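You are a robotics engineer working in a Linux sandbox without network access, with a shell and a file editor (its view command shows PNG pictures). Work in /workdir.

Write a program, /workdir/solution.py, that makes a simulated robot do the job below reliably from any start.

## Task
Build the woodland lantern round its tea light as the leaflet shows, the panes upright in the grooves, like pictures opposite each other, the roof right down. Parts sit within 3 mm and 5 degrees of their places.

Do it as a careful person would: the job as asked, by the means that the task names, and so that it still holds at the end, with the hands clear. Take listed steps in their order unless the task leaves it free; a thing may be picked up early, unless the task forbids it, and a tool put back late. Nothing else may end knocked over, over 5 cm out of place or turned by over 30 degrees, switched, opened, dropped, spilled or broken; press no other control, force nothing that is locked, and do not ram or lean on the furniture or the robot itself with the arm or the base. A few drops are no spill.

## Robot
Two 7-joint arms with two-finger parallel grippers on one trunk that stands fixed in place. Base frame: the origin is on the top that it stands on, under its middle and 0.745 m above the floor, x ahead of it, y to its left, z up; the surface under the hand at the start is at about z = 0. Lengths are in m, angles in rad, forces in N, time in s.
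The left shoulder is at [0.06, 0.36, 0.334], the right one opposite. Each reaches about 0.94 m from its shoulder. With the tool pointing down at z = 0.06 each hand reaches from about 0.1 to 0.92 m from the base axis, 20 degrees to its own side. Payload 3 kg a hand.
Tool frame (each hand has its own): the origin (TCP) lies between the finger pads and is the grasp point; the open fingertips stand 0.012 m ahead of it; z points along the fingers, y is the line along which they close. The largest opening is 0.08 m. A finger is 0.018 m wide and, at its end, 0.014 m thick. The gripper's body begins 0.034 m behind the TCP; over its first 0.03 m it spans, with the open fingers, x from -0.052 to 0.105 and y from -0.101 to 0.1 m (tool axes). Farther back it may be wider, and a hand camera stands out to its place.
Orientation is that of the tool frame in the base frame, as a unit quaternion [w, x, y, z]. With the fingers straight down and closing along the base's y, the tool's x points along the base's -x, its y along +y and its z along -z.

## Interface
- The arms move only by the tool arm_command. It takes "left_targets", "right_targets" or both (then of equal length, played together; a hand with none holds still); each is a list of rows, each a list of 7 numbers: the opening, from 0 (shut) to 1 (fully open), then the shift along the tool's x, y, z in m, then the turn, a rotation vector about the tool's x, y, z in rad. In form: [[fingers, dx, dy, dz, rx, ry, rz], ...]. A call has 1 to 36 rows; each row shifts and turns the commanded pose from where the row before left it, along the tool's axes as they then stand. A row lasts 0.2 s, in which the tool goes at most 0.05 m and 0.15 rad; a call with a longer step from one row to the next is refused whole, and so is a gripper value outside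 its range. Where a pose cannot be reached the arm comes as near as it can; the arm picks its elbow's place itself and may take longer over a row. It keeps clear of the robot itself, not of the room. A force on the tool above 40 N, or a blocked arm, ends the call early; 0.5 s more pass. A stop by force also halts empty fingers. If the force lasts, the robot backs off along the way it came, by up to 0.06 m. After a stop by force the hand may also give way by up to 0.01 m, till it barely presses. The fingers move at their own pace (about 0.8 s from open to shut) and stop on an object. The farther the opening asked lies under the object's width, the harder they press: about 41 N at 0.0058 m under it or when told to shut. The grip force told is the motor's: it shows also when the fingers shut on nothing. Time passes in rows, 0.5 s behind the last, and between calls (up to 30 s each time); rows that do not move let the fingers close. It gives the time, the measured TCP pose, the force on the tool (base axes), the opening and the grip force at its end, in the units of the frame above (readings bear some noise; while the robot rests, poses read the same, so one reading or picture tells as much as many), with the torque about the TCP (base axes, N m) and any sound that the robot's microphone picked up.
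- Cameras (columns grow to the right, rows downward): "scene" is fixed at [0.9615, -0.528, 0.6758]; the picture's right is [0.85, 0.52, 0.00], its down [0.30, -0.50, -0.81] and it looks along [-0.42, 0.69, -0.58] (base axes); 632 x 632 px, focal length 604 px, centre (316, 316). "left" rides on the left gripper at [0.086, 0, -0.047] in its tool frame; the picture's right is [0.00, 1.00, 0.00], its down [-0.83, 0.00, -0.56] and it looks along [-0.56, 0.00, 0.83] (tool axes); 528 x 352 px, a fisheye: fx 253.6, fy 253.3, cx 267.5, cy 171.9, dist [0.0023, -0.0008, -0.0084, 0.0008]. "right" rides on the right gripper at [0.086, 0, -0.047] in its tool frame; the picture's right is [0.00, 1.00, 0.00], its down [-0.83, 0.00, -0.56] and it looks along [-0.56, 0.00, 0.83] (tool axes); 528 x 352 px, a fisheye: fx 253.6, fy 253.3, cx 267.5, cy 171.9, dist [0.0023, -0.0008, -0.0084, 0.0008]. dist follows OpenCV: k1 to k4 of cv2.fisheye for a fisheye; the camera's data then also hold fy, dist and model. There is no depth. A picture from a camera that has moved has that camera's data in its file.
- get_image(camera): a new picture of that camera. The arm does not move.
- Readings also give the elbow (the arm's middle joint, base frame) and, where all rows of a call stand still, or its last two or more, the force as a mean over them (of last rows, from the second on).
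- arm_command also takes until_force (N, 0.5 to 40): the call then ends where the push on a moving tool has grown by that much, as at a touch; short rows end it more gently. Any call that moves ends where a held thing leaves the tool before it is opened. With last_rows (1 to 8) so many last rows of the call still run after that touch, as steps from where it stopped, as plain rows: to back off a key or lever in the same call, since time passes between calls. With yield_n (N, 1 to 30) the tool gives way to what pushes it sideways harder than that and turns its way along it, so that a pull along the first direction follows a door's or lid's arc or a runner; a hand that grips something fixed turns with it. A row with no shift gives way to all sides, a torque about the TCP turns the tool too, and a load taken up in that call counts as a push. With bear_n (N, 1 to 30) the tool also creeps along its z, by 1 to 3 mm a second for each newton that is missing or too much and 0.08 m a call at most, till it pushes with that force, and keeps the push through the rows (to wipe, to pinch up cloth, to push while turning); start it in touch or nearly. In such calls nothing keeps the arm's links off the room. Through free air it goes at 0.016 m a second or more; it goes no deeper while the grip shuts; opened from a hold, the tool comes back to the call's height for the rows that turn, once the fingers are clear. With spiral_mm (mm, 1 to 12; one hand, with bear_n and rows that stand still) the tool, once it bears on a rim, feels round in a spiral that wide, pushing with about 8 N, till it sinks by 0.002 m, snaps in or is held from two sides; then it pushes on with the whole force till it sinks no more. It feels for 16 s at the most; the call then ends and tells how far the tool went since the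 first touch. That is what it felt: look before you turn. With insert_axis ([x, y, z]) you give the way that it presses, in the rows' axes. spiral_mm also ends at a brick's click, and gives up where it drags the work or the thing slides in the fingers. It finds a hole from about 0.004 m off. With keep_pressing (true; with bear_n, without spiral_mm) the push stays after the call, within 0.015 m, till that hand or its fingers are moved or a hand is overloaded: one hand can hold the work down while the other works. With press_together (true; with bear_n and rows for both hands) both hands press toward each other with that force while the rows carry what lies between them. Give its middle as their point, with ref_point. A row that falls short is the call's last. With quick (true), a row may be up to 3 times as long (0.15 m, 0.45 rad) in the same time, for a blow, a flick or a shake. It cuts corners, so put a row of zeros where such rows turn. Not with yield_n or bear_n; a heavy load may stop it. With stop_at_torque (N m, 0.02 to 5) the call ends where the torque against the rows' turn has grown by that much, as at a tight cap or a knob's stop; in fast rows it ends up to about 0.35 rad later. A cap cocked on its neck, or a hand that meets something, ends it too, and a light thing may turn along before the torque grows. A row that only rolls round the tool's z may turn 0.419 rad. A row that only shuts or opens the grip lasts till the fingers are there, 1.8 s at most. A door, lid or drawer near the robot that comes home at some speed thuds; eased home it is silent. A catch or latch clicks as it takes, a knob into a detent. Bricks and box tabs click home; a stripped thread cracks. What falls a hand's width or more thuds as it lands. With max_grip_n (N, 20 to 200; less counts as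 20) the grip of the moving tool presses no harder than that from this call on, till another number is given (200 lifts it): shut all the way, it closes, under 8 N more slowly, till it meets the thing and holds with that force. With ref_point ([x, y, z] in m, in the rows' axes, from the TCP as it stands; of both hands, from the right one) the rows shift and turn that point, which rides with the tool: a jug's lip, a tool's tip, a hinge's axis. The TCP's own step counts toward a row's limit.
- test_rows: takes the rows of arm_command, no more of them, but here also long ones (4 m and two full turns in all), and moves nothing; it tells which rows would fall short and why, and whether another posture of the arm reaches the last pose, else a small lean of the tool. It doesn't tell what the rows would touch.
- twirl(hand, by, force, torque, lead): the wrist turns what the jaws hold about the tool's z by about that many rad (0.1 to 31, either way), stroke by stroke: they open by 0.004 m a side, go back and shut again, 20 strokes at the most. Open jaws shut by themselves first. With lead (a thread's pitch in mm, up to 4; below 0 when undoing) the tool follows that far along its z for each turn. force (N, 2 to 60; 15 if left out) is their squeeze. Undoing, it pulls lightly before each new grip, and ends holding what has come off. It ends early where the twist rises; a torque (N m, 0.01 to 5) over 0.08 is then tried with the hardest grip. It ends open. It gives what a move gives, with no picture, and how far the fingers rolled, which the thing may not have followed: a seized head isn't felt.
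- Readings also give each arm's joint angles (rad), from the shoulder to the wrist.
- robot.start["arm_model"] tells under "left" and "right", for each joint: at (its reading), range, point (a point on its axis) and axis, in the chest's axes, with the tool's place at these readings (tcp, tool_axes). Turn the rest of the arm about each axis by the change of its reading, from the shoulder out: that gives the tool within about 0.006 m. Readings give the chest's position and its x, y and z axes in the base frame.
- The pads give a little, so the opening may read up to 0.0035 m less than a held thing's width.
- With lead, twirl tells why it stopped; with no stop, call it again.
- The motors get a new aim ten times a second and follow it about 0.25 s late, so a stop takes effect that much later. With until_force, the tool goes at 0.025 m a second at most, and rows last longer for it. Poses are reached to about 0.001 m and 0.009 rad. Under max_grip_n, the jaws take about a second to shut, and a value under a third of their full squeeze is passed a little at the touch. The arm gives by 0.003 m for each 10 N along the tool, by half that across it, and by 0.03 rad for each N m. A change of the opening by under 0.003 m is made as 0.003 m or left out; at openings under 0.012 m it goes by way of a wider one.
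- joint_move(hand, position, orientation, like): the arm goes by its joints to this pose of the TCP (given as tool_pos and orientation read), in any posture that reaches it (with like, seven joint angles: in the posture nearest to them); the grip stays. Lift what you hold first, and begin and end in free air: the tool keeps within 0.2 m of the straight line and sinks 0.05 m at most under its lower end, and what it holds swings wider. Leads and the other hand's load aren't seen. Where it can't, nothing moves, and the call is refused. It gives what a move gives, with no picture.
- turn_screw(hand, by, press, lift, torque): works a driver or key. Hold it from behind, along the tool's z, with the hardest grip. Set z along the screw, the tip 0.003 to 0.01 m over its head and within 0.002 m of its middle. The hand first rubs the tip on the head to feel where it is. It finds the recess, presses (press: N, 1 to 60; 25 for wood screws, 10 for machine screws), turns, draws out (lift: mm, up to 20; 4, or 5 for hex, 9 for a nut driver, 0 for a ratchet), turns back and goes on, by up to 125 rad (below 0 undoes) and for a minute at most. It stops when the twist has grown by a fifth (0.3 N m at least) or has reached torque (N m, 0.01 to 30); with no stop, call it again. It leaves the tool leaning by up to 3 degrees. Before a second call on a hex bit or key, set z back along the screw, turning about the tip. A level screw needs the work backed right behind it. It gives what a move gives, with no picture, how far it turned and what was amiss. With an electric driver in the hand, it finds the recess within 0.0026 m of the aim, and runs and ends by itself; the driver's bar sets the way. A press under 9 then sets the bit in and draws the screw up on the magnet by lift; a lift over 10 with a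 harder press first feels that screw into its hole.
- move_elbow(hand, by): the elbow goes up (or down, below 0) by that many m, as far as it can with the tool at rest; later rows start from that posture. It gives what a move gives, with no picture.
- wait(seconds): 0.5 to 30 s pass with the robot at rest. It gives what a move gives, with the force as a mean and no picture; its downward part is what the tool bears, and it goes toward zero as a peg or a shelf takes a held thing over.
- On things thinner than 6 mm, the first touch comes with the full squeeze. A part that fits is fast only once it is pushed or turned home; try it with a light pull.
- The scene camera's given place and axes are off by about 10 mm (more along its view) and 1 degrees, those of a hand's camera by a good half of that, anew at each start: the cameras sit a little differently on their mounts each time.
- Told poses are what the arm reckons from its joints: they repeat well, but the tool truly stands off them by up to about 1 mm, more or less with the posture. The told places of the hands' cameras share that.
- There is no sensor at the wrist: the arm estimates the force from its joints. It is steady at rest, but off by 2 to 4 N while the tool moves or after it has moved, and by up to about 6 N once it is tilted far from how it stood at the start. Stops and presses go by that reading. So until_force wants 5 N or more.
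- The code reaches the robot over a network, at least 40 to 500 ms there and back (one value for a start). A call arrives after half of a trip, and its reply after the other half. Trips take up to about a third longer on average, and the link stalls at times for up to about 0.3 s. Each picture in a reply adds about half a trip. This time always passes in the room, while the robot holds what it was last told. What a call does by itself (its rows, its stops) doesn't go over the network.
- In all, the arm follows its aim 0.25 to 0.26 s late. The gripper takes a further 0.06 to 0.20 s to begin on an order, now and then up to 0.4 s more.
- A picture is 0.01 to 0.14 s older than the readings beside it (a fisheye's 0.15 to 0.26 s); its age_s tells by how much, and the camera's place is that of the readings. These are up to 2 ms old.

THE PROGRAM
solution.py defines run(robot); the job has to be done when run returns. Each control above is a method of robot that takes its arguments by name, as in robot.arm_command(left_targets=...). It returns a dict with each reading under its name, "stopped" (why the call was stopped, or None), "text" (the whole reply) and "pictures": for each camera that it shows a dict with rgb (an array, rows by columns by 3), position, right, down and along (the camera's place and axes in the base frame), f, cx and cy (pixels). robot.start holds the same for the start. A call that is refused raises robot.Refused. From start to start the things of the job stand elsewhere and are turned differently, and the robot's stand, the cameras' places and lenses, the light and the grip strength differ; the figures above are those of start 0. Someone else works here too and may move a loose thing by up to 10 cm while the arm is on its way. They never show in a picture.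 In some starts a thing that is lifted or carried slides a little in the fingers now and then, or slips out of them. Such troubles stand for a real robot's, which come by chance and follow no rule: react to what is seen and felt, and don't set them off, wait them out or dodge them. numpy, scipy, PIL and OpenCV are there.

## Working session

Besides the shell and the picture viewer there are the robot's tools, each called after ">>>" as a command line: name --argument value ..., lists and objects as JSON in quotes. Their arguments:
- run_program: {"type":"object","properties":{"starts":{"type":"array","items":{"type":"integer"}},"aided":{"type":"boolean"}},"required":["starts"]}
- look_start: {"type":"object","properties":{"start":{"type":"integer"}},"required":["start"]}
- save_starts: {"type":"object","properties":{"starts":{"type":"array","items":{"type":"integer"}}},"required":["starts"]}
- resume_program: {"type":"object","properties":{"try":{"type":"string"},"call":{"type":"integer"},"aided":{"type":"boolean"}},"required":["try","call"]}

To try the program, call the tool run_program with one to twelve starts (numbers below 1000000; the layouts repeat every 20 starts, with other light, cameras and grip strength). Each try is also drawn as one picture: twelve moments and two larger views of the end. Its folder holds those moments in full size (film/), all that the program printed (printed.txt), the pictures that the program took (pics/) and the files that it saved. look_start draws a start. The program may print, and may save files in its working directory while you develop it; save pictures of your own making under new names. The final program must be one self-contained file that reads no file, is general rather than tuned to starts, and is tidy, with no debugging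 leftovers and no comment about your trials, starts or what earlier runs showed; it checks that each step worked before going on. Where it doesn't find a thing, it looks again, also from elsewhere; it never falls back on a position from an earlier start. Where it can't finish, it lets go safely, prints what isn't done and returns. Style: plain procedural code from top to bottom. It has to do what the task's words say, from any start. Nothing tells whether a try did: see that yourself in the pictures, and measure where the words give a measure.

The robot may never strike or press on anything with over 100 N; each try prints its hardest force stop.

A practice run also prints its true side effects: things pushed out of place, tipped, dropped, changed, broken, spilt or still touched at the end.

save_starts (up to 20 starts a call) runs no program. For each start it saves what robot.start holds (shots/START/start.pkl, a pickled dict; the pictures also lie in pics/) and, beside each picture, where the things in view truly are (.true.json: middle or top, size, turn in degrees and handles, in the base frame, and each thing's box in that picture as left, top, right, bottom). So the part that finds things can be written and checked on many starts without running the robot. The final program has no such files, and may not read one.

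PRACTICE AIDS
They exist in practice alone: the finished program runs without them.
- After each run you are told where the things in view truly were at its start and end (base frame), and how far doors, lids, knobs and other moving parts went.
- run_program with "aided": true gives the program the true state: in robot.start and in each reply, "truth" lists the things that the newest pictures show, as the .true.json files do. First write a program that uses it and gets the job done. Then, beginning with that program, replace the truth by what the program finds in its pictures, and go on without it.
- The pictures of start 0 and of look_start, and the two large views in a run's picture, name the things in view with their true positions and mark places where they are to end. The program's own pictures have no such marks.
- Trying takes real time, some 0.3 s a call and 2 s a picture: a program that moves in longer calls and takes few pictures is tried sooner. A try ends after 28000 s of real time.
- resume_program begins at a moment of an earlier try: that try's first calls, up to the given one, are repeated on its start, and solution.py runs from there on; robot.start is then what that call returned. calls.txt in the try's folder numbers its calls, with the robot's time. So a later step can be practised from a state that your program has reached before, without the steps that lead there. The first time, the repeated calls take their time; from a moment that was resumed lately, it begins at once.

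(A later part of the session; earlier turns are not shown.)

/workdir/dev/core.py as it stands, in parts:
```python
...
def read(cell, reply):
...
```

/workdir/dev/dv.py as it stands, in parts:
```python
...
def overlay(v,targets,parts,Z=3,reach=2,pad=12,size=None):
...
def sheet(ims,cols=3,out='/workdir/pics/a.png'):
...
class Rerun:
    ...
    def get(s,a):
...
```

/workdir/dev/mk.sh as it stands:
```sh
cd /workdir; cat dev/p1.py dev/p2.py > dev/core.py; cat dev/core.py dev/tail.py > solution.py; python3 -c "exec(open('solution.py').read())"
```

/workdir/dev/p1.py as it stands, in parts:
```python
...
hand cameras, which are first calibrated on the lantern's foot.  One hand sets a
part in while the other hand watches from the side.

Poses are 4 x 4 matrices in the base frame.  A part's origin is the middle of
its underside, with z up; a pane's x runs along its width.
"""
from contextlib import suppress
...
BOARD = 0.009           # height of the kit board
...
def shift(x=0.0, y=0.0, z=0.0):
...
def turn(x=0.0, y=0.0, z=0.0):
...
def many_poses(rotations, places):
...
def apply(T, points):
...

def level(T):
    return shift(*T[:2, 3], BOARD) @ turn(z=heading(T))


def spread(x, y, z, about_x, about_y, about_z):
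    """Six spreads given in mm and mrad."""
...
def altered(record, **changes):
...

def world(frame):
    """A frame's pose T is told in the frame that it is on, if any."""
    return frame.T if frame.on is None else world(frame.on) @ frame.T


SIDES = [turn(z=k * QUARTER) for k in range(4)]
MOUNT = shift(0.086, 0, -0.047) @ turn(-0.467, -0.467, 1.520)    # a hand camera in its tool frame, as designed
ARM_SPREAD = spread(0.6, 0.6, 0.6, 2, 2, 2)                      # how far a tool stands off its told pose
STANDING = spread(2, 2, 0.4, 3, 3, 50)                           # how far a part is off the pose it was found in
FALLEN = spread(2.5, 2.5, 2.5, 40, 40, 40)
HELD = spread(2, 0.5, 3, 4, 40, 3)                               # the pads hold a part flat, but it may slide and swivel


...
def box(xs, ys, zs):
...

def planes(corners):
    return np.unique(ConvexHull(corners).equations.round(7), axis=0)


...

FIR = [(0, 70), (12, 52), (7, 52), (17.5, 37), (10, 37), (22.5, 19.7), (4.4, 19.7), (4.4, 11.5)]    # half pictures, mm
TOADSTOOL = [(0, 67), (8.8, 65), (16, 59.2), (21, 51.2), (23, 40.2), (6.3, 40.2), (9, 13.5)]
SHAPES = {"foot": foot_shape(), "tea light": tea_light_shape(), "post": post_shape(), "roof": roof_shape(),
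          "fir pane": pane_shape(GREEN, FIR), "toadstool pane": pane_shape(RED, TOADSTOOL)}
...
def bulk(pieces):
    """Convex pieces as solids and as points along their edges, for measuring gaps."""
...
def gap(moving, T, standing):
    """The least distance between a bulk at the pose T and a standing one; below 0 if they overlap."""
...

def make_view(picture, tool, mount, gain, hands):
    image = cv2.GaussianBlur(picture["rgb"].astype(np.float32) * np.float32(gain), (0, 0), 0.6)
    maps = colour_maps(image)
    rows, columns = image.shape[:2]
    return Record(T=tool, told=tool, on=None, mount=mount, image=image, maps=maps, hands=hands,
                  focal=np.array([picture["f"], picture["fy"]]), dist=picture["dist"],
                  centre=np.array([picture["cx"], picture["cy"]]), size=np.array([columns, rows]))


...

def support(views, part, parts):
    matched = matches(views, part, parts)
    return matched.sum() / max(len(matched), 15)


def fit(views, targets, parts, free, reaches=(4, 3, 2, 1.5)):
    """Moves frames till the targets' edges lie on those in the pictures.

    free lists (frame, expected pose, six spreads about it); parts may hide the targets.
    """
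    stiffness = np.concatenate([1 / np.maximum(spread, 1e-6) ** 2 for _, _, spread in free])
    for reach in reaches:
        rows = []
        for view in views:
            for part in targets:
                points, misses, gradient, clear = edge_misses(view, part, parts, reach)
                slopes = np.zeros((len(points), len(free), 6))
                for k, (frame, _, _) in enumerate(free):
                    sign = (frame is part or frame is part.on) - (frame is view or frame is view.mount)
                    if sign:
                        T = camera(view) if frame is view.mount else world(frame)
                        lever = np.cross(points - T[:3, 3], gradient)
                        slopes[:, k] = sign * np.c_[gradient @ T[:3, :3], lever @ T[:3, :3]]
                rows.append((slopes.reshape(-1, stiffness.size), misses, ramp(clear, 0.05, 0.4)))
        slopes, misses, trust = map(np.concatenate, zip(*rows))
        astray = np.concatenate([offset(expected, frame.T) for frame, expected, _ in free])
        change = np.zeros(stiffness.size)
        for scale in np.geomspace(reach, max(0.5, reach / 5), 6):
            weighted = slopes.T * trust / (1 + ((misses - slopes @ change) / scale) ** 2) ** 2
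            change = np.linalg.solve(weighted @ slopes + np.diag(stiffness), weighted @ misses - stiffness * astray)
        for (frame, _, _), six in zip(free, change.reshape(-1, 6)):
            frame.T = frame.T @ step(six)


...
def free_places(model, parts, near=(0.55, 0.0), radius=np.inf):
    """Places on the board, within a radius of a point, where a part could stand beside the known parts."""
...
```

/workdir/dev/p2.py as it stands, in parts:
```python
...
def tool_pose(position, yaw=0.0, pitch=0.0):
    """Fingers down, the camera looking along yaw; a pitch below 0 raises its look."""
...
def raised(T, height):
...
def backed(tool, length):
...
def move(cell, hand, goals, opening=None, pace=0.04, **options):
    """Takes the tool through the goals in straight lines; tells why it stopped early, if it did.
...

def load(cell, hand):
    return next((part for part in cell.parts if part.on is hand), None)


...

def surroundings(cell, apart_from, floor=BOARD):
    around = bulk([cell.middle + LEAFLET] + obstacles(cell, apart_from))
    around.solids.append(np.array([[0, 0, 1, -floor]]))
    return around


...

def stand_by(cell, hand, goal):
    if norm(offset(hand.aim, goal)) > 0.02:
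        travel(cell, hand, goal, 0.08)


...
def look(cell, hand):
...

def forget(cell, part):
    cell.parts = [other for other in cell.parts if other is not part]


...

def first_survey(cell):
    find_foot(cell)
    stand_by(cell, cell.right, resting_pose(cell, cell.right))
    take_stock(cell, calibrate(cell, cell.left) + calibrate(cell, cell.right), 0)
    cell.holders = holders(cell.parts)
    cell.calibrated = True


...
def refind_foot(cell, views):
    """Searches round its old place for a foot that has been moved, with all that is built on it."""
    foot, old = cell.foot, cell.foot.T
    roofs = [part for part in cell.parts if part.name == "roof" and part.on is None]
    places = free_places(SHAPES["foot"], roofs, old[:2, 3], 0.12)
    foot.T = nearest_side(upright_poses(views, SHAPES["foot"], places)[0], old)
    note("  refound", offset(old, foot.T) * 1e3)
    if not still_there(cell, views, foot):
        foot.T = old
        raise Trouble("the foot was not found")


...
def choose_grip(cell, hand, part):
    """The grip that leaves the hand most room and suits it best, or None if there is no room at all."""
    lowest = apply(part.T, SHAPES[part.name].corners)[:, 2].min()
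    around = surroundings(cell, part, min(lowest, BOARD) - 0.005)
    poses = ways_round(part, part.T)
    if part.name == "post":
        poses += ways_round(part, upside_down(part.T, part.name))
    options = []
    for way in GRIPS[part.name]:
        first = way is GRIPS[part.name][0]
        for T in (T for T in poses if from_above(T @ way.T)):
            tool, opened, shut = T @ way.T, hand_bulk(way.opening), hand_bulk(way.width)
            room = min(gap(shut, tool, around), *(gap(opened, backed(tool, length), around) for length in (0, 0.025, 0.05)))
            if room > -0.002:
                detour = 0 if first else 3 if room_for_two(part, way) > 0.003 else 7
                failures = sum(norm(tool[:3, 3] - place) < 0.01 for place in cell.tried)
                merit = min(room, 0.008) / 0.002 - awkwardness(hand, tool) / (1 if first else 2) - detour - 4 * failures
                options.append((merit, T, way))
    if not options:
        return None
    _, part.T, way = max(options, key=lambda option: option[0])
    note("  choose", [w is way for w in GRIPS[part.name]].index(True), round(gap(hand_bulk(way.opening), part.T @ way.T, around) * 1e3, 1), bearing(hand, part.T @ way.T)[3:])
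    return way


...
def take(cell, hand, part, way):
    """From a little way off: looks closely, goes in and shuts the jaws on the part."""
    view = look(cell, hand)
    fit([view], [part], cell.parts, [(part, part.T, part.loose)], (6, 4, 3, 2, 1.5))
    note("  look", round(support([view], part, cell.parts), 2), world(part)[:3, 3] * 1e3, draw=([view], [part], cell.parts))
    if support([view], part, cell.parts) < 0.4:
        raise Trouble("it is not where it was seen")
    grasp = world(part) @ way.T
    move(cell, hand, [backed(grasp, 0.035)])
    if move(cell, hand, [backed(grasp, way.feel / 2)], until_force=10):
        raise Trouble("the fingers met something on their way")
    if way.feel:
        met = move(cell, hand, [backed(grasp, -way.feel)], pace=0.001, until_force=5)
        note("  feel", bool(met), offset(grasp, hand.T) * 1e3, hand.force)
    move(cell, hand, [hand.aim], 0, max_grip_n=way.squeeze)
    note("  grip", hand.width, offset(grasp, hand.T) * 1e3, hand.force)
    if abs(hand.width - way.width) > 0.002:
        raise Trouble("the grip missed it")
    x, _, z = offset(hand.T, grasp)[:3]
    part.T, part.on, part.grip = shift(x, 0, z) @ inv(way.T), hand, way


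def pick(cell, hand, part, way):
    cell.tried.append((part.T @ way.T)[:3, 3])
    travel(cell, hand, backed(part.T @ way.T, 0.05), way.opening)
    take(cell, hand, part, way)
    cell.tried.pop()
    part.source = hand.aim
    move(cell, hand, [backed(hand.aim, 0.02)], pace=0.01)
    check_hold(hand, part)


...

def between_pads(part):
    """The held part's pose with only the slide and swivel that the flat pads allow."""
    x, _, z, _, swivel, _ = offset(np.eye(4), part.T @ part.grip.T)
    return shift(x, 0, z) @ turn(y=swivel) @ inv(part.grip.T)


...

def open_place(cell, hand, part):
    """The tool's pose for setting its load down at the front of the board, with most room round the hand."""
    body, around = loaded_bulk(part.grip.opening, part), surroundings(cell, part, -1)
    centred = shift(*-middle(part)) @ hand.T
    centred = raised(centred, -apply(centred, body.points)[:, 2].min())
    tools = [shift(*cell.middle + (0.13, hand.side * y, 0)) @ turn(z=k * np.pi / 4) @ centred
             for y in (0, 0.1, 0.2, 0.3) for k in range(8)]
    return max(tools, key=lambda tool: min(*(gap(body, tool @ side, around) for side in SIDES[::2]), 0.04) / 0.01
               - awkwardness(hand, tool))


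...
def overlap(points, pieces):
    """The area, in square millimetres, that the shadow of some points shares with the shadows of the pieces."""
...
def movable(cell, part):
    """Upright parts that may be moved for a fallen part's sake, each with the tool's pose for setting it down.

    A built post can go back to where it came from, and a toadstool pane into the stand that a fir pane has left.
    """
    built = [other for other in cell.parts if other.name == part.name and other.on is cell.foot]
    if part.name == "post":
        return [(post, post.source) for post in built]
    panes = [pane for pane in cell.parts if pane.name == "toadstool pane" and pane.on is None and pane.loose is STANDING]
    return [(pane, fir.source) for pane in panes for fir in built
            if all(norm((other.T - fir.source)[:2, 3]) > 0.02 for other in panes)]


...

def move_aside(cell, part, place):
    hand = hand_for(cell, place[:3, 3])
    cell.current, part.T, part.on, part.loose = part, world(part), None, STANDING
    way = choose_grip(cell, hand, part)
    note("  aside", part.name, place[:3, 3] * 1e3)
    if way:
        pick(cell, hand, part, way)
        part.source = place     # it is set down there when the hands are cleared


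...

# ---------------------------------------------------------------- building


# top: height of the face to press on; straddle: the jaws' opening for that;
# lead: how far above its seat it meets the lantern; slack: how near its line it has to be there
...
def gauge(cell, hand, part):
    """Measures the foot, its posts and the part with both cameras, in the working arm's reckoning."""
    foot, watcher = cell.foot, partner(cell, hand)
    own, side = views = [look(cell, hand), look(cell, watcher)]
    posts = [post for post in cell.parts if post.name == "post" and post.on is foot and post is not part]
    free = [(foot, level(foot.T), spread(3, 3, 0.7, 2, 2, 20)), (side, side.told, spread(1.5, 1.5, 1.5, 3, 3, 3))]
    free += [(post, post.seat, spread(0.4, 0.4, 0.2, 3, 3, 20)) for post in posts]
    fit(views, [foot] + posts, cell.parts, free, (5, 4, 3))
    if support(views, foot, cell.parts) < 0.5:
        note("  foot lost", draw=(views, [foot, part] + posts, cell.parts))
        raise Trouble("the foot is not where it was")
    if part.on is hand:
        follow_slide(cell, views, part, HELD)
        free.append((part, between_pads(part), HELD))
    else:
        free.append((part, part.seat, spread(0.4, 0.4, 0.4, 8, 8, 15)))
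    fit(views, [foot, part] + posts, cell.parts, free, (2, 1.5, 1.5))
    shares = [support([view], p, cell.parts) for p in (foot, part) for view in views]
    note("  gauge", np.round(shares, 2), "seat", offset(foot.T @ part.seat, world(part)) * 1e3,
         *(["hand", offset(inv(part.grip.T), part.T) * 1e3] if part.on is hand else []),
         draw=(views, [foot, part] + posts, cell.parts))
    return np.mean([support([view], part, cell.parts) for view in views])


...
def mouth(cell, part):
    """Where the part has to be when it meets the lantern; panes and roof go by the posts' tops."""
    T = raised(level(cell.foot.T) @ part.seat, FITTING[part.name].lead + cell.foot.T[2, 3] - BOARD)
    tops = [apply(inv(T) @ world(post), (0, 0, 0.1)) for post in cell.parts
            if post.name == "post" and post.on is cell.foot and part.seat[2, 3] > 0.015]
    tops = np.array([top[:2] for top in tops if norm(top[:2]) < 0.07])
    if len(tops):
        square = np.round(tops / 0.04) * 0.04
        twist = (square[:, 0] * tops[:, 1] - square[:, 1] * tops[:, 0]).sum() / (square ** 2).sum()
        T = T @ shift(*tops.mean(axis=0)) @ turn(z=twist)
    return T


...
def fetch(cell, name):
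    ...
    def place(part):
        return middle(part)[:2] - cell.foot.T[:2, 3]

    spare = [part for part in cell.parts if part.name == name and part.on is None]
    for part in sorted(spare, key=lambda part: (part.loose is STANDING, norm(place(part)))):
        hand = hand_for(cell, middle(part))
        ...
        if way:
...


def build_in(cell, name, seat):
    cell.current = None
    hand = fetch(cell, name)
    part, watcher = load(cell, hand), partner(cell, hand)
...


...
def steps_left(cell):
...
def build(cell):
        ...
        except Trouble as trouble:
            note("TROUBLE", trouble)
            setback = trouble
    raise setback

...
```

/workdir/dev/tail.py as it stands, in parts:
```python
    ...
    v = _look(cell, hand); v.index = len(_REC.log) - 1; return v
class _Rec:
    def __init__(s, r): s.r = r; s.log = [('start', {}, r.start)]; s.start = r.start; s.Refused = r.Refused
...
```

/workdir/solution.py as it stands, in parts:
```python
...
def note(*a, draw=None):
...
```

```bash
cd /workdir && sed -n '/^ 57/,/^ 69/p;/^101/,/^107/p;/^137/,/^144/p;/^247/,/^260/p' runs/027_start89/log.txt | cut -c1-170; python3 - <<'E'
exec(open('/workdir/dev/dv.py').read())
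X=Rerun('027_start89')
ims=[]
for a in sorted(X.D):
    if a in (139,140,141) or 249<=a<=251 or 103<=a<=105:
        V,T,O=X.get(a); print(a,len(V)); ims.append(overlay(V[0],T,O+T,size=(500,400),pad=50))
sheet(ims,3)
for i in range(139,145):
    k,kw,r=X.R.log[i]
    if 'clock' in r: print(i,np.array(r['right_tool_pos'])*1e3,r['right_ft_force'],r['right_ft_torque'],r['right_opening'],r['right_grasp_force'],r['stopped'] and r['stopped'][:60])
E
```

```text
 57   gauge [0.71 1. 0.82 0.86] seat [-0. 0.2 -0.1 2.1 -2.1 0.6]
 57 fir pane right
 57   choose 31 4.3 [0. -0.1 1.6]
 59   rest left [0.3 0. 0.6 2. 0.3 0.2] [0.1 -0.2 0.1 2.3 0.1 1.2 0.1] None
 62   rest right [-0.1 -0.1 0.3 -6. 0.3 -0.6] [0.1 -0.2 0.1 2.3 0.1 1.2 0.1] None
 63   choose 0 37.5 [-0. 0. 1.6]
 63   aside toadstool pane [559.9 -271.3 75.8]
 65   look 0.94 [559.8 -167. 10.1]
 68   grip 0.003 [-0.17 0.13 -0.24 -0.33 0.4 0.13] [-1. 0.3 2.7]
 69 TROUBLE there is no room to grip it
101   kept? foot 306 0.89
101   kept? roof 429 0.9
101   kept? fir pane 109 0.72
101   kept? toadstool pane 328 0.62
101   kept? post 269 0.91
101   kept? post 388 0.77
101   kept? tea light 152 0.93
101   kept? post 272 0.76
101   kept? post 398 0.74
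101   kept? fir pane 492 0.89
101   fallen toadstool pane 0.71 [556.2 -271.4 51. ] tilt 7
101 stock foot 1.00 [540.  -1.] roof 1.00 [607. 262.] toad 1.00 [ 465. -271.] fir  0.91 [514. -99.] toad 0.71 [ 561. -271.]
101 fir pane right
101   choose 41 5.3 [-0. -0.1 1.6]
103   look 0.91 [514.6 -98.1 15.6]
106   feel True [0.1 0.4 -2.6 0.3 0.3 0.1] [-1.1 -0.8 3.6]
107   grip 0.0003 [0.2 0.4 -2.8 3.1 0.4 0.1] [-0.1 -0.7 0.6]
137   kept? foot 258 0.99
137   kept? roof 434 0.91
137   kept? fir pane 55 0.69
137   kept? toadstool pane 250 0.76
137   kept? post 246 0.82
137   kept? post 349 0.83
137   kept? tea light 200 0.95
137   kept? post 234 0.87
137   kept? post 363 0.86
137   kept? toadstool pane 349 0.7
137   fallen fir pane 0.92 [520.9 -138.9 16.2] tilt 89
137 stock foot 1.00 [540.  -1.] roof 1.00 [606. 262.] toad 1.00 [ 464. -272.] toad 0.71 [ 559. -271.] fir  0.92 [521. -98.]
137 fir pane right
137   choose 31 2.9 [-0. -0.1 1.6]
139   look 0.94 [521. -98. 16.6]
142   feel False [-0.1 -1.3 -1.1 -19.7 1.4 -1.3] [-0.2 -1. 6.1]
143   grip 0.0729 [-0.6 -0.3 -0.6 -22.6 3.7 -7.1] [0.8 -0.4 2.7]
144 TROUBLE it slipped from the fingers
247   kept? foot 286 0.84
247   kept? roof 428 0.89
247   kept? fir pane 111 0.74
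247   kept? toadstool pane 264 0.88
247   kept? post 269 0.87
247   kept? post 375 0.78
247   kept? tea light 151 0.82
247   kept? post 270 0.76
247   kept? post 395 0.76
247   kept? toadstool pane 349 0.72
247   fallen fir pane 0.91 [525.8 -141.6 16.5] tilt 90
247 stock foot 1.00 [542.  -1.] roof 1.00 [607. 262.] toad 1.00 [ 464. -271.] toad 0.71 [ 563. -271.] fir  0.91 [ 531. -101.]
247 fir pane right
247   choose 31 2.7 [-0. -0.2 1.5]
249   look 0.84 [531. -100.7 17.4]
252   feel True [-0.6 0.1 -1.1 -21.3 4.8 -5.6] [-0.2 -0.1 1.8]
253   grip 0.0708 [-0.7 0.1 -1.2 -17.3 0.3 -5.3] [-0.2 0.7 0.9]
254 TROUBLE it has to be set down in the open and gripped anew
259   lower 23.0 False [-0.7 -0.9 6. ] [701.8 -299.8 28.4]
263   rest left [-0.1 -0.2 -0.4 -3.8 -1.7 -2.4] [0.1 -0.2 0.1 2.3 0.1 1.2 0.1] None
265   rest right [-0.7 0. 0.5 4. 2.3 0.4] [0.2 -0.2 -0. 2.3 0. 1.2 0.2] None
275   rest left [0.3 0. -0. -0.2 4.3 2. ] [0.1 -0.2 0.1 2.3 0.1 1.2 0.1] None
285   rest right [0.2 -0.1 0.4 -2. -1.7 -0.2] [0.1 -0.2 0.1 2.3 0.1 1.2 0.1] None
286   kept? foot 273 0.86
286   kept? roof 435 0.9
286   kept? fir pane 56 0.8
286   kept? toadstool pane 264 0.72
286   kept? post 229 0.91
286   kept? post 352 0.8
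286   kept? tea light 198 0.9
286   kept? post 238 0.86
286   kept? post 357 0.86
286   kept? toadstool pane 353 0.72
286   fallen fir pane 0.92 [672.2 -299.7 11.2] tilt 91
286 stock foot 1.00 [541.  -1.] roof 1.00 [606. 262.] toad 1.00 [ 464. -271.] toad 0.71 [ 559. -271.] fir  0.92 [ 713. -304.]
286 fir pane right
286   choose 30 5.6 [0. -0. 3.]
288   look 0.94 [714.2 -303.2 10.4]
291   feel True [-0.1 -0.4 -0.4 3.4 -1.6 -2.3] [-0.2 -0.2 1.3]
292   grip 0.0708 [-0.1 -0.2 -0.3 3.4 -1.6 -2.3] [-0.2 -0.2 1.3]
293   pass 0.009863135471232187 [0.8 -0. 1.6] [-0.79 -0. 0. ]
294   rest left [0.1 0. -0.1 -0.2 4.3 2. ] [0.1 -0.2 0.1 2.3 0.1 1.2 0.1] None
300   seen [np.float64(0.72), np.float64(0.99)] 0.0116255827427214
302   look 0.95 [661.2 -28.4 170.5]
305   grip 0.003 [0.4 -0.1 -0.2 -4.4 2.4 -0.7] [1.4 -1.1 2. ]
309   rest right [0.2 -0.5 0.5 0. -5.6 0. ] [0. -0.2 0.2 2.3 0.1 1.2 0.1] None
314   gauge [0.73 1. 0.72 0.93] seat [1.1 0.6 114. -0.1 -19.6 -2.3] hand [0.2 0.3 -0.4 -1.7 -15.9 -0.1]
317   gauge [0.66 1. 0.71 0.94] seat [0.1 0. 89.7 -1.3 -2.2 -1.1] hand [-0.2 0.3 -0.7 -1.7 -14.6 0. ]
317   line [0.2 -3.8]
318   lower 10.7 False [-1.1 0.1 2.2] [580.5 -0.5 174.1]
320   gauge [0.77 1. 0.75 0.94] seat [-0.2 -0.4 78.8 -1.9 -3.8 -0.7] hand [-0.1 0.3 -0.4 -2.2 -16.4 -0. ]
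320   enter 0.4762887986323183 7.016508826186349
321   lower 80.8 False [0.1 -0.1 2.5] [581. -1.1 95.2]
326   lower 29.0 True [-1.5 -1.9 1.1] [582.3 0.1 123.1]
326   press True 0.2
330   gauge [0.84 1. 0.75 0.84] seat [0.2 0.2 0.1 -1.5 3. 1.4]
330 toadstool pane right
330   choose 0 17.4 [-0. 0. 1.6]
333   look 1.0 [560.4 -269.7 8.5]
336   grip 0.003 [-0.47 0.26 0.85 0.66 -0.58 -0.97] [-1.2 -0.8 1.5]
341   gauge [0.83 1. 0.63 0.95] seat [1.8 2.4 114.4 11.4 -19.7 3.9] hand [0.4 0.1 1. 3.7 -16.7 0.1]
344   gauge [0.81 1. 0.72 0.86] seat [0.2 -0.1 89.5 -2.1 10.2 -3.2] hand [0.2 0.1 1.3 3.8 -0.6 -0.4]
344   line [0.2 -3.8]
345   lower 10.5 False [-1.7 -0.6 1.9] [541. -41.3 172.8]
347   gauge [0.95 1. 0.68 0.89] seat [0.5 0.1 79. -2.3 10.6 -3. ] hand [0.3 0.1 1.2 3.4 -0.6 -0.4]
347   enter 0.3174858198928161 6.696711518053386
348   lower 81.0 True [-1.1 -0.2 1.8] [541.7 -41.3 93.9]
353   lower 29.0 True [-0.4 -0.8 1.1] [541.3 -41.2 123.3]
353   press True 0.3
357   gauge [0.97 1. 0.73 0.67] seat [0. 0. -0.1 1.4 -1.4 -5.2]
357 toadstool pane right
357   choose 0 21.7 [0. 0. 1.6]
359   look 0.97 [464.9 -270.3 10.5]
362   grip 0.003 [0.2 -0.1 0.6 0.3 0.3 5.8] [-0.1 0.2 1.6]
366   gauge [1. 1. 0.66 0.98] seat [0.8 -0.4 112.4 4.8 3.8 1.5] hand [0.9 0.1 -0.7 3.5 4.4 -0.3]
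369   gauge [0.92 1. 0.68 0.93] seat [0.2 -0.5 90. -3.2 -3.3 4.2] hand [1. 0.1 -0.6 3.6 1.1 -0.1]
369   line [0.5 -4.2]
370   lower 11.0 False [-0.3 -0.4 2.3] [539.1 37.7 174.4]
372   gauge [0.97 1. 0.61 0.92] seat [0.4 -0.6 78.6 -4.1 -6.7 3.9] hand [1.2 0. -0.9 2.6 -2.4 -0.1]
372   enter 0.5645509548258024 7.086697347229417
373   lower 80.6 False [-1. -1.6 5.1] [540.2 38. 96. ]
378   lower 29.0 True [-0.7 0.2 1.7] [539.7 38.4 123.6]
378   press True 0.7
382   gauge [0.9 1. 0.73 0.91] seat [0.3 -0.1 0.2 1.4 2.1 2.4]
382 roof left
382   choose 0 40.3 [0. -0. -1.]
385   look 0.84 [606.5 262.5 8.4]
388   grip 0.021 [0.2 -0.2 -0.5 -1.7 1.9 0.3] [0.1 -1.6 2.8]
392   gauge [0.8 1. 0.88 0.74] seat [-0.1 -1.5 34.9 0.8 -7.5 -2.6] hand [0.2 -0. -0.4 -3.2 -5.6 0.6]
395   gauge [0.82 1. 0.88 0.77] seat [-0. -0.9 10.2 0.5 -0.2 1.3] hand [0.2 -0.1 -0.5 -1.6 -4.3 1.1]
395   line [0.9 -3.3]
396   lower 10.2 False [0.9 -1.4 0.7] [540.9 -0.6 155.5]
398   gauge [0.98 1. 0.87 0.61] seat [-0.61 -0.32 -0.46 0.51 0.98 0.18] hand [0.2 -0.1 -0.5 -1.6 -3.2 0.8]
398   enter 0.5070756575065936 7.387418881179907
399   lower 1.5 False [0.2 -0.8 2.5] [541. -0.8 155. ]
404   lower 29.0 True [-0.9 -0.4 3. ] [541.6 -0.4 174.5]
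404   press True 0.0
408   gauge [1. 1. 0.76 0.57] seat [-0.2 0.1 -0.3 -3.5 2.1 0.5]
410 done
103 1
139 1
249 1
139 [ 513.7 -110.8   62.4] [-1.2, -0.4, 1.9] [0.06, 0.07, -0.17] 0.0798 0.1 None
140 [ 518.5 -110.2   29.6] [-0.9, 0.0, 1.7] [0.04, 0.1, -0.29] 0.0798 0.2 None
141 [ 520.4 -110.    28.7] [-0.2, -1.0, 6.1] [0.07, 0.19, -0.39] 0.0801 0.6 None
142 [ 519.5 -109.5   28.1] [0.8, -0.4, 2.7] [-0.16, 0.08, -0.12] 0.0729 0.0 stopped in row 1 (right hand): the force on the tool passed 
143 [ 518.1 -108.8   48.2] [0.4, 0.0, -1.1] [-0.02, 0.12, -0.5] 0.0549 0.1 None
144 [ 518.  -108.8   48.1] [-0.1, -0.2, -1.0] [-0.05, 0.08, -0.47] 0.0411 0.0 None
```

View /workdir/pics/a.png

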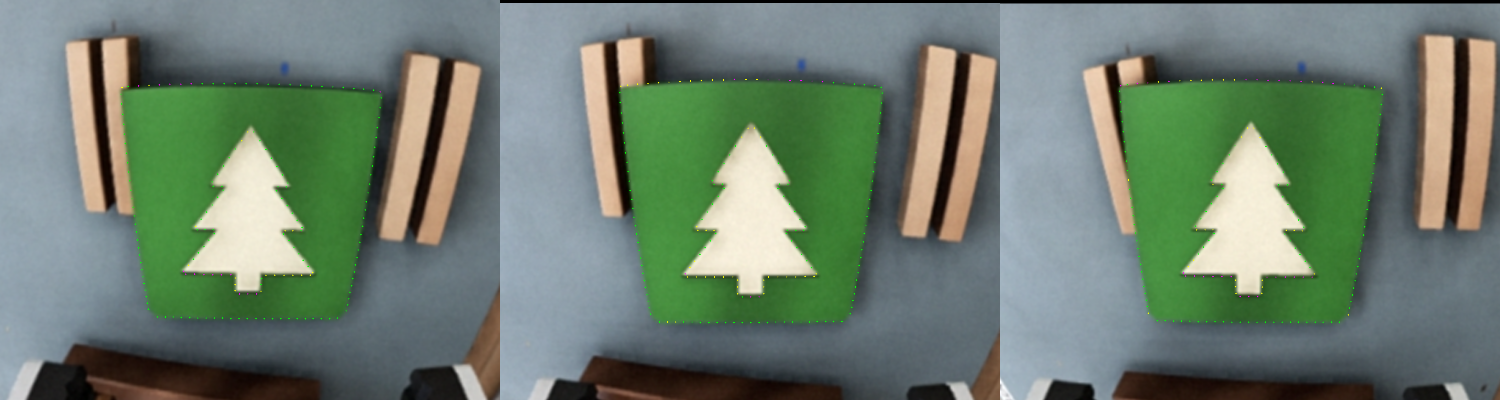

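```bash
cd /workdir && cp dev/p1.py dev/p1_v3.py && cp dev/p2.py dev/p2_v3.py && cat > dev/final.py <<'E'
"""builds the clean solution.py: p1 + p2 without the note() statements"""
import ast,sys
src=open('/workdir/dev/p1.py').read()+open('/workdir/dev/p2.py').read()
def isnote(n): return isinstance(n,ast.Expr) and isinstance(n.value,ast.Call) and getattr(n.value.func,'id','')=='note'
drop=set()
for n in ast.walk(ast.parse(src)):
    if isnote(n) or (isinstance(n,ast.If) and not n.orelse and all(map(isnote,n.body))): drop|=set(range(n.lineno,n.end_lineno+1))
out=''.join(l for i,l in enumerate(src.splitlines(True),1) if i not in drop)
open(sys.argv[1] if len(sys.argv)>1 else '/workdir/solution.py','w').write(out); exec(out,{})
for i,l in enumerate(out.splitlines(),1):
    if len(l)>120: print(i,len(l),l)
print(len(out.splitlines()),'lines')
E
python3 dev/final.py /tmp/clean.py; python3 -m pyflakes /tmp/clean.py; python3 -m pycodestyle --version
```

```text
93 121 HELD = spread(2, 0.5, 3, 4, 40, 3)                               # the pads hold a part flat, but it may slide and swivel
265 128     line, (r, g, b) = (np.log(each + 8).transpose(2, 0, 1) for each in (image, cv2.morphologyEx(image, cv2.MORPH_CLOSE, patch)))
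543 122             tries = np.tile(poses, (10, 1, 1)) @ many_poses(Rotation.from_rotvec(0.2 * noise[:, 3:]), 0.01 * noise[:, :3])
638 121     stopped = move(cell, hand, [raised(hand.aim, -depth)], pace=0.004, until_force=max(5, force - max(0, hand.force[2])))
673 122     path = [shift(x, y) @ turn(a, b) @ tool_pose((0, 0, 0), yaw) for x, y, _, a, b, yaw in np.linspace(start, end, count)]
695 122 LEAFLET = box((-0.36, -0.135), (-0.35, 0.3), (-0.03,)) + box((-0.28,), (-0.35, 0.3), (0.26,))    # its room, from the foot
728 133         read(cell, cell.robot.joint_move(hand=hand.name, position=goal[:3, 3].tolist(), orientation=[w, x, y, z], like=hand.posture))
945 124             room = min(gap(shut, tool, around), *(gap(opened, backed(tool, length), around) for length in (0, 0.025, 0.05)))
1115 125     cell = altered(cell, holders=[piece for piece in cell.holders if not overlap(corners, [piece])])    # it slides off those
1156 121     panes = [pane for pane in cell.parts if pane.name == "toadstool pane" and pane.on is None and pane.loose is STANDING]
1418 lines
python3.13: No module named pyflakes
python3.13: No module named pycodestyle
```

```bash
cd /workdir && python3 - <<'E'
def sub(path, pairs):
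    s=open(path).read()
    for a,b in pairs:
        assert s.count(a)==1,(s.count(a),a)
        s=s.replace(a,b)
    open(path,'w').write(s)

sub('dev/p1.py',[
('''part in while the other hand watches from the side.

Poses are 4 x 4 matrices in the base frame.  A part's origin is the middle of
its underside, with z up; a pane's x runs along its width.
"""''','''part in while the other hand watches from the side.  Each step is checked by
touch and by sight; after a setback the board is surveyed anew, and a part that
has fallen is picked up from where it lies.

Poses are 4 x 4 matrices.  Parts, hands and views are records with a pose T,
told in the frame that they are "on" (a hand or the foot), else in the base
frame.  A part's origin is the middle of its underside, with z up; a pane's x
runs along its width.  The record "cell" holds the robot and all that is known.
"""'''),
('''def world(frame):
    """A frame's pose T is told in the frame that it is on, if any."""
''','''def world(frame):
    """A frame's pose in the base frame."""
'''),
('''MOUNT = shift(0.086, 0, -0.047) @ turn(-0.467, -0.467, 1.520)    # a hand camera in its tool frame, as designed
ARM_SPREAD = spread(0.6, 0.6, 0.6, 2, 2, 2)                      # how far a tool stands off its told pose
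STANDING = spread(2, 2, 0.4, 3, 3, 50)                           # how far a part is off the pose it was found in
FALLEN = spread(2.5, 2.5, 2.5, 40, 40, 40)
HELD = spread(2, 0.5, 3, 4, 40, 3)                               # the pads hold a part flat, but it may slide and swivel
''','''MOUNT = shift(0.086, 0, -0.047) @ turn(-0.467, -0.467, 1.520)   # a hand camera in its tool frame, as designed
ARM_SPREAD = spread(0.6, 0.6, 0.6, 2, 2, 2)     # how far a tool may stand off its told pose
STANDING = spread(2, 2, 0.4, 3, 3, 50)          # how far an upright part may be off the pose it was found in
FALLEN = spread(2.5, 2.5, 2.5, 40, 40, 40)      # the same for a fallen one
HELD = spread(2, 0.5, 3, 4, 40, 3)              # the pads hold a part flat, but it may slide and swivel
'''),
('''    line, (r, g, b) = (np.log(each + 8).transpose(2, 0, 1) for each in (image, cv2.morphologyEx(image, cv2.MORPH_CLOSE, patch)))
''','''    line = np.log(image + 8).transpose(2, 0, 1)
    r, g, b = np.log(cv2.morphologyEx(image, cv2.MORPH_CLOSE, patch) + 8).transpose(2, 0, 1)
'''),
('''            tries = np.tile(poses, (10, 1, 1)) @ many_poses(Rotation.from_rotvec(0.2 * noise[:, 3:]), 0.01 * noise[:, :3])
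''','''            changes = many_poses(Rotation.from_rotvec(0.2 * noise[:, 3:]), 0.01 * noise[:, :3])
            tries = np.tile(poses, (10, 1, 1)) @ changes
'''),
('''FIR = [(0, 70), (12, 52), (7, 52), (17.5, 37), (10, 37), (22.5, 19.7), (4.4, 19.7), (4.4, 11.5)]    # half pictures, mm
''','''# one half of each pane's picture, in mm
FIR = [(0, 70), (12, 52), (7, 52), (17.5, 37), (10, 37), (22.5, 19.7), (4.4, 19.7), (4.4, 11.5)]
'''),
('''    stiffness = np.concatenate([1 / np.maximum(spread, 1e-6) ** 2 for _, _, spread in free])
''','''    stiffness = np.concatenate([1 / spreads ** 2 for _, _, spreads in free])
'''),
('''def level(T):
    return''','''def level(T):
    """The nearest pose that stands upright on the board."""
    return'''),
('''def planes(corners):
    return''','''def planes(corners):
    """A convex solid as the equations of its faces."""
    return'''),
('''def make_view(picture, tool, mount, gain, hands):
''','''def make_view(picture, tool, mount, gain, hands):
    """A picture with its colour maps, its lens, the tool's pose and the hands that may hide things in it."""
'''),
('''def support(views, part, parts):
''','''def support(views, part, parts):
    """The share of the part's visible edges that the pictures bear out."""
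'''),
])

sub('dev/p2.py',[
('''    stopped = move(cell, hand, [raised(hand.aim, -depth)], pace=0.004, until_force=max(5, force - max(0, hand.force[2])))
''','''    rise = max(5, force - max(0, hand.force[2]))
    stopped = move(cell, hand, [raised(hand.aim, -depth)], pace=0.004, until_force=rise)
'''),
('''    path = [shift(x, y) @ turn(a, b) @ tool_pose((0, 0, 0), yaw) for x, y, _, a, b, yaw in np.linspace(start, end, count)]
''','''    path = [shift(x, y) @ turn(about_x, about_y) @ tool_pose((0, 0, 0), yaw)
            for x, y, _, about_x, about_y, yaw in np.linspace(start, end, count)]
'''),
('''LEAFLET = box((-0.36, -0.135), (-0.35, 0.3), (-0.03,)) + box((-0.28,), (-0.35, 0.3), (0.26,))    # its room, from the foot
''','''
# the room behind the foot that is left to the leaflet
LEAFLET = box((-0.36, -0.135), (-0.35, 0.3), (-0.03,)) + box((-0.28,), (-0.35, 0.3), (0.26,))
'''),
('''        read(cell, cell.robot.joint_move(hand=hand.name, position=goal[:3, 3].tolist(), orientation=[w, x, y, z], like=hand.posture))
''','''        read(cell, cell.robot.joint_move(hand=hand.name, position=goal[:3, 3].tolist(), orientation=[w, x, y, z],
                                         like=hand.posture))
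'''),
('''            room = min(gap(shut, tool, around), *(gap(opened, backed(tool, length), around) for length in (0, 0.025, 0.05)))
''','''            way_in = min(gap(opened, backed(tool, length), around) for length in (0, 0.025, 0.05))
            room = min(way_in, gap(shut, tool, around))
'''),
('''    cell = altered(cell, holders=[piece for piece in cell.holders if not overlap(corners, [piece])])    # it slides off those
''','''    # a holder that the part lies on is not in its way
    cell = altered(cell, holders=[piece for piece in cell.holders if not overlap(corners, [piece])])
'''),
('''    panes = [pane for pane in cell.parts if pane.name == "toadstool pane" and pane.on is None and pane.loose is STANDING]
''','''    panes = [pane for pane in unbuilt(cell, "toadstool pane") if pane.loose is STANDING]
'''),
('''    built = [other for other in cell.parts if other.name == part.name and other.on is cell.foot]
    if part.name == "post":
        return [(post, post.source) for post in built]
''','''    if part.name == "post":
        return [(post, post.source) for post in built(cell, "post")]
'''),
('''    return [(pane, fir.source) for pane in panes for fir in built
''','''    return [(pane, other.source) for pane in panes for other in built(cell, part.name)
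'''),
('''            if all(norm((other.T - fir.source)[:2, 3]) > 0.02 for other in panes)]
''','''            if all(norm((each.T - other.source)[:2, 3]) > 0.02 for each in panes)]
'''),
('''def forget(cell, part):
''','''def built(cell, name):
    return [part for part in cell.parts if part.name == name and part.on is cell.foot]


def unbuilt(cell, name):
    return [part for part in cell.parts if part.name == name and part.on is None]


def forget(cell, part):
'''),
('''    roofs = [part for part in cell.parts if part.name == "roof" and part.on is None]
    places = free_places(SHAPES["foot"], roofs, old[:2, 3], 0.12)
''','''    places = free_places(SHAPES["foot"], unbuilt(cell, "roof"), old[:2, 3], 0.12)
'''),
('''    posts = [post for post in cell.parts if post.name == "post" and post.on is foot and post is not part]
''','''    posts = [post for post in built(cell, "post") if post is not part]
'''),
('''    tops = [apply(inv(T) @ world(post), (0, 0, 0.1)) for post in cell.parts
            if post.name == "post" and post.on is cell.foot and part.seat[2, 3] > 0.015]
''','''    tops = [apply(inv(T) @ world(post), (0, 0, 0.1)) for post in built(cell, "post") if part.seat[2, 3] > 0.015]
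'''),
('''    spare = [part for part in cell.parts if part.name == name and part.on is None]
''','''    spare = unbuilt(cell, name)
'''),
('''        met = move(cell, hand, [backed(grasp, -way.feel)], pace=0.001, until_force=5)
        note("  feel", bool(met), offset''','''        move(cell, hand, [backed(grasp, -way.feel)], pace=0.001, until_force=5)
        note("  feel", offset'''),
('''    shares = [support([view], p, cell.parts) for p in (foot, part) for view in views]
    note("  gauge", np.round(shares, 2),''','''    note("  gauge", np.round([support([view], p, cell.parts) for p in (foot, part) for view in views], 2),'''),
('''    own, side = views = [look(cell, hand), look(cell, watcher)]
''','''    views = [look(cell, hand), look(cell, watcher)]
    side = views[1]
'''),
('''    """Measures the foot, its posts and the part with both cameras, in the working arm's reckoning."""
''','''    """Measures the foot, its posts and the part with both cameras; tells how well the part shows.

    All is told in the working arm's reckoning, so the other hand's view may shift a little.
    """
'''),
('''# ---------------------------------------------------------------- building


''','''# ---------------------------------------------------------------- building

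'''),
('''def between_pads(part):''','''def between_pads(part):'''),
('''def open_place(cell, hand, part):''','''# ---------------------------------------------------------------- fallen parts

def open_place(cell, hand, part):'''),
('''def pick(cell, hand, part, way):
''','''def pick(cell, hand, part, way):
    """Takes a part and lifts it; the place of a grip that fails stays on the list of those tried."""
'''),
('''def stand_by(cell, hand, goal):
''','''def stand_by(cell, hand, goal):
    """Takes the open hand to the goal, unless it is there."""
'''),
('''def load(cell, hand):
''','''def load(cell, hand):
    """The part that the hand holds, or None."""
'''),
('''def surroundings(cell, apart_from, floor=BOARD):
''','''def surroundings(cell, apart_from, floor=BOARD):
    """All that a hand has to keep clear of, as one bulk."""
'''),
('''def first_survey(cell):
''','''def first_survey(cell):
    """Finds the foot, calibrates both cameras on it and finds the other parts."""
'''),
('''def move_aside(cell, part, place):
''','''def move_aside(cell, part, place):
    """Picks up an upright part, which is set down at its new place when the hands are cleared."""
'''),
('''        part.source = place     # it is set down there when the hands are cleared
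''','''        part.source = place
'''),
('''def build_in(cell, name, seat):
''','''def build_in(cell, name, seat):
    """One step of the leaflet, from fetching the part to checking that it is home."""
'''),
('''            note("TROUBLE", trouble)
''','''            note("TROUBLE", trouble)
            print(f"Setback with the {steps_left(cell)[0][0] if cell.current is None else cell.current.name}: {trouble}.")
'''),
])
E
grep -n "Setback" -B16 -A22 dev/p2.py; grep -n "def put_back" -B3 -A8 dev/p2.py
```

```text
888-def build(cell):
889-    """Works through the leaflet; after a setback it looks round again, each time from somewhere else."""
890-    for nudge in 4 * [(0, 0, 0), (0, 0, 0), (0.1, -0.04, 0.01), (0, -0.12, 0.04)]:
891-        try:
892-            if cell.calibrated:
893-                clear_hands(cell)
894-                survey(cell, nudge)
895-            else:
896-                first_survey(cell)
897-            while steps_left(cell):
898-                build_in(cell, *steps_left(cell)[0])
899-            for hand in (cell.left, cell.right):
900-                stand_by(cell, hand, resting_pose(cell, hand))
901-            return
902-        except Trouble as trouble:
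903-            note("TROUBLE", trouble)
904:            print(f"Setback with the {steps_left(cell)[0][0] if cell.current is None else cell.current.name}: {trouble}.")
905-            setback = trouble
906-    raise setback
907-
908-
909-def run(robot):
910-    left, right = (Record(name=name, side=side, on=None, opening=0.08, gain=np.ones(3), mount=Record(T=MOUNT, on=None),
911-                          posture=list(robot.start[name + "_joint angles"]))
912-                   for name, side in (("left", 1), ("right", -1)))
913-    cell = Record(robot=robot, left=left, right=right, middle=np.array([0.5, 0, BOARD]),
914-                  foot=None, parts=[], holders=[], tried=[], current=None, calibrated=False)
915-    read(cell, robot.start)
916-    left.aim, right.aim = left.T, right.T
917-    try:
918-        build(cell)
919-        note("done")
920-    except (Trouble, robot.Refused) as trouble:
921-        print(f"Stopped: {trouble}. Not built in: {', '.join(name for name, _ in steps_left(cell)) or 'nothing'}.")
922-        if cell.calibrated:
923-            with suppress(Trouble, robot.Refused):
924-                clear_hands(cell)
551-    return taker
552-
553-
554:def put_back(cell, hand, part):
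555-    """Sets a held part down where it came from."""
556-    slide = (part.T @ part.grip.T)[2, 3]
557-    travel(cell, hand, raised(part.source, 0.02 + slide))
558-    lower(cell, hand, 0.023, 8)
559-
560-
561-def overlap(points, pieces):
562-    """The area, in square millimetres, that the shadow of some points shares with the shadows of the pieces."""
```

```bash
cd /workdir && python3 - <<'E'
s=open('dev/p2.py').read()
a=s.index('            print(f"Setback with'); b=s.index('\n',a)
s=s[:a]+'''            print(f"Setback with the {cell.current.name if cell.current else 'kit'}: {trouble}.")'''+s[b:]
s=s.replace('''        note("done")
''','''        print("The lantern is built.")
''')
open('dev/p2.py','w').write(s)
E
python3 dev/final.py && python3 - <<'E'
import ast,re
src=open('/workdir/solution.py').read(); t=ast.parse(src)
names=[n.id for n in ast.walk(t) if isinstance(n,ast.Name) and isinstance(n.ctx,ast.Load)]
for n in t.body:
    if isinstance(n,ast.FunctionDef):
        if n.name not in names: print('unused func',n.name)
        st={m.id for m in ast.walk(n) if isinstance(m,ast.Name) and isinstance(m.ctx,ast.Store)}|{a.arg for m in ast.walk(n) if isinstance(m,(ast.FunctionDef,ast.Lambda)) for a in m.args.args}
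        ld={m.id for m in ast.walk(n) if isinstance(m,ast.Name) and isinstance(m.ctx,ast.Load)}
        if st-ld-{'_'}: print(n.name,st-ld-{'_'})
    if isinstance(n,ast.Assign):
        for m in ast.walk(n):
            if isinstance(m,ast.Name) and isinstance(m.ctx,ast.Store) and m.id not in names: print('unused',m.id)
import builtins
g={}; exec(src,g)
allst={m.id for m in ast.walk(t) if isinstance(m,ast.Name) and isinstance(m.ctx,ast.Store)}|{a.arg for m in ast.walk(t) if isinstance(m,(ast.FunctionDef,ast.Lambda)) for a in m.args.args}|{m.name for m in ast.walk(t) if isinstance(m,ast.FunctionDef)}
print({n for n in names if n not in g and n not in allst and not hasattr(builtins,n)})
print(re.findall(r'note|_REC|truth|open\(',src))
E
grep -n "stopped = move" -A1 solution.py
```

```text
1454 lines
unused func run
{'region', 'trouble'}
[]
637:    stopped = move(cell, hand, goals, opening, pace)
638-    error = hand.T[:3, 3] - hand.aim[:3, 3]
--
650:    stopped = move(cell, hand, [raised(hand.aim, -depth)], pace=0.004, until_force=rise)
651-    return stopped
--
1170:        stopped = move(cell, hand, [shift(*way / legs) @ hand.aim], pace=0.003, bear_n=6)
1171-        if stopped or apply(hand.T, hand_bulk(0).points)[:, 2].min() < BOARD + SHAPES[part.name].corners[:, 1].max():
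```

```bash
cd /workdir && python3 - <<'E'
s=open('dev/p2.py').read()
a=s.index('    stopped = move(cell, hand, [raised(hand.aim, -depth)]'); b=s.index('    return stopped\n',a)+len('    return stopped\n')
s=s[:a]+'    return move(cell, hand, [raised(hand.aim, -depth)], pace=0.004, until_force=rise)\n'+s[b:]
open('dev/p2.py','w').write(s)
t=open('dev/tail.py').read()
t=t.replace('class _Rec:','''_lower = lower
def lower(cell, hand, depth, force):
    stopped = _lower(cell, hand, depth, force); note("  lower", round(depth * 1e3, 1), bool(stopped), hand.force, hand.T[:3, 3] * 1e3); return stopped
class _Rec:''')
open('dev/tail.py','w').write(t)
E
python3 dev/final.py && cp solution.py dev/final_v1.py
```

```text
1453 lines
```

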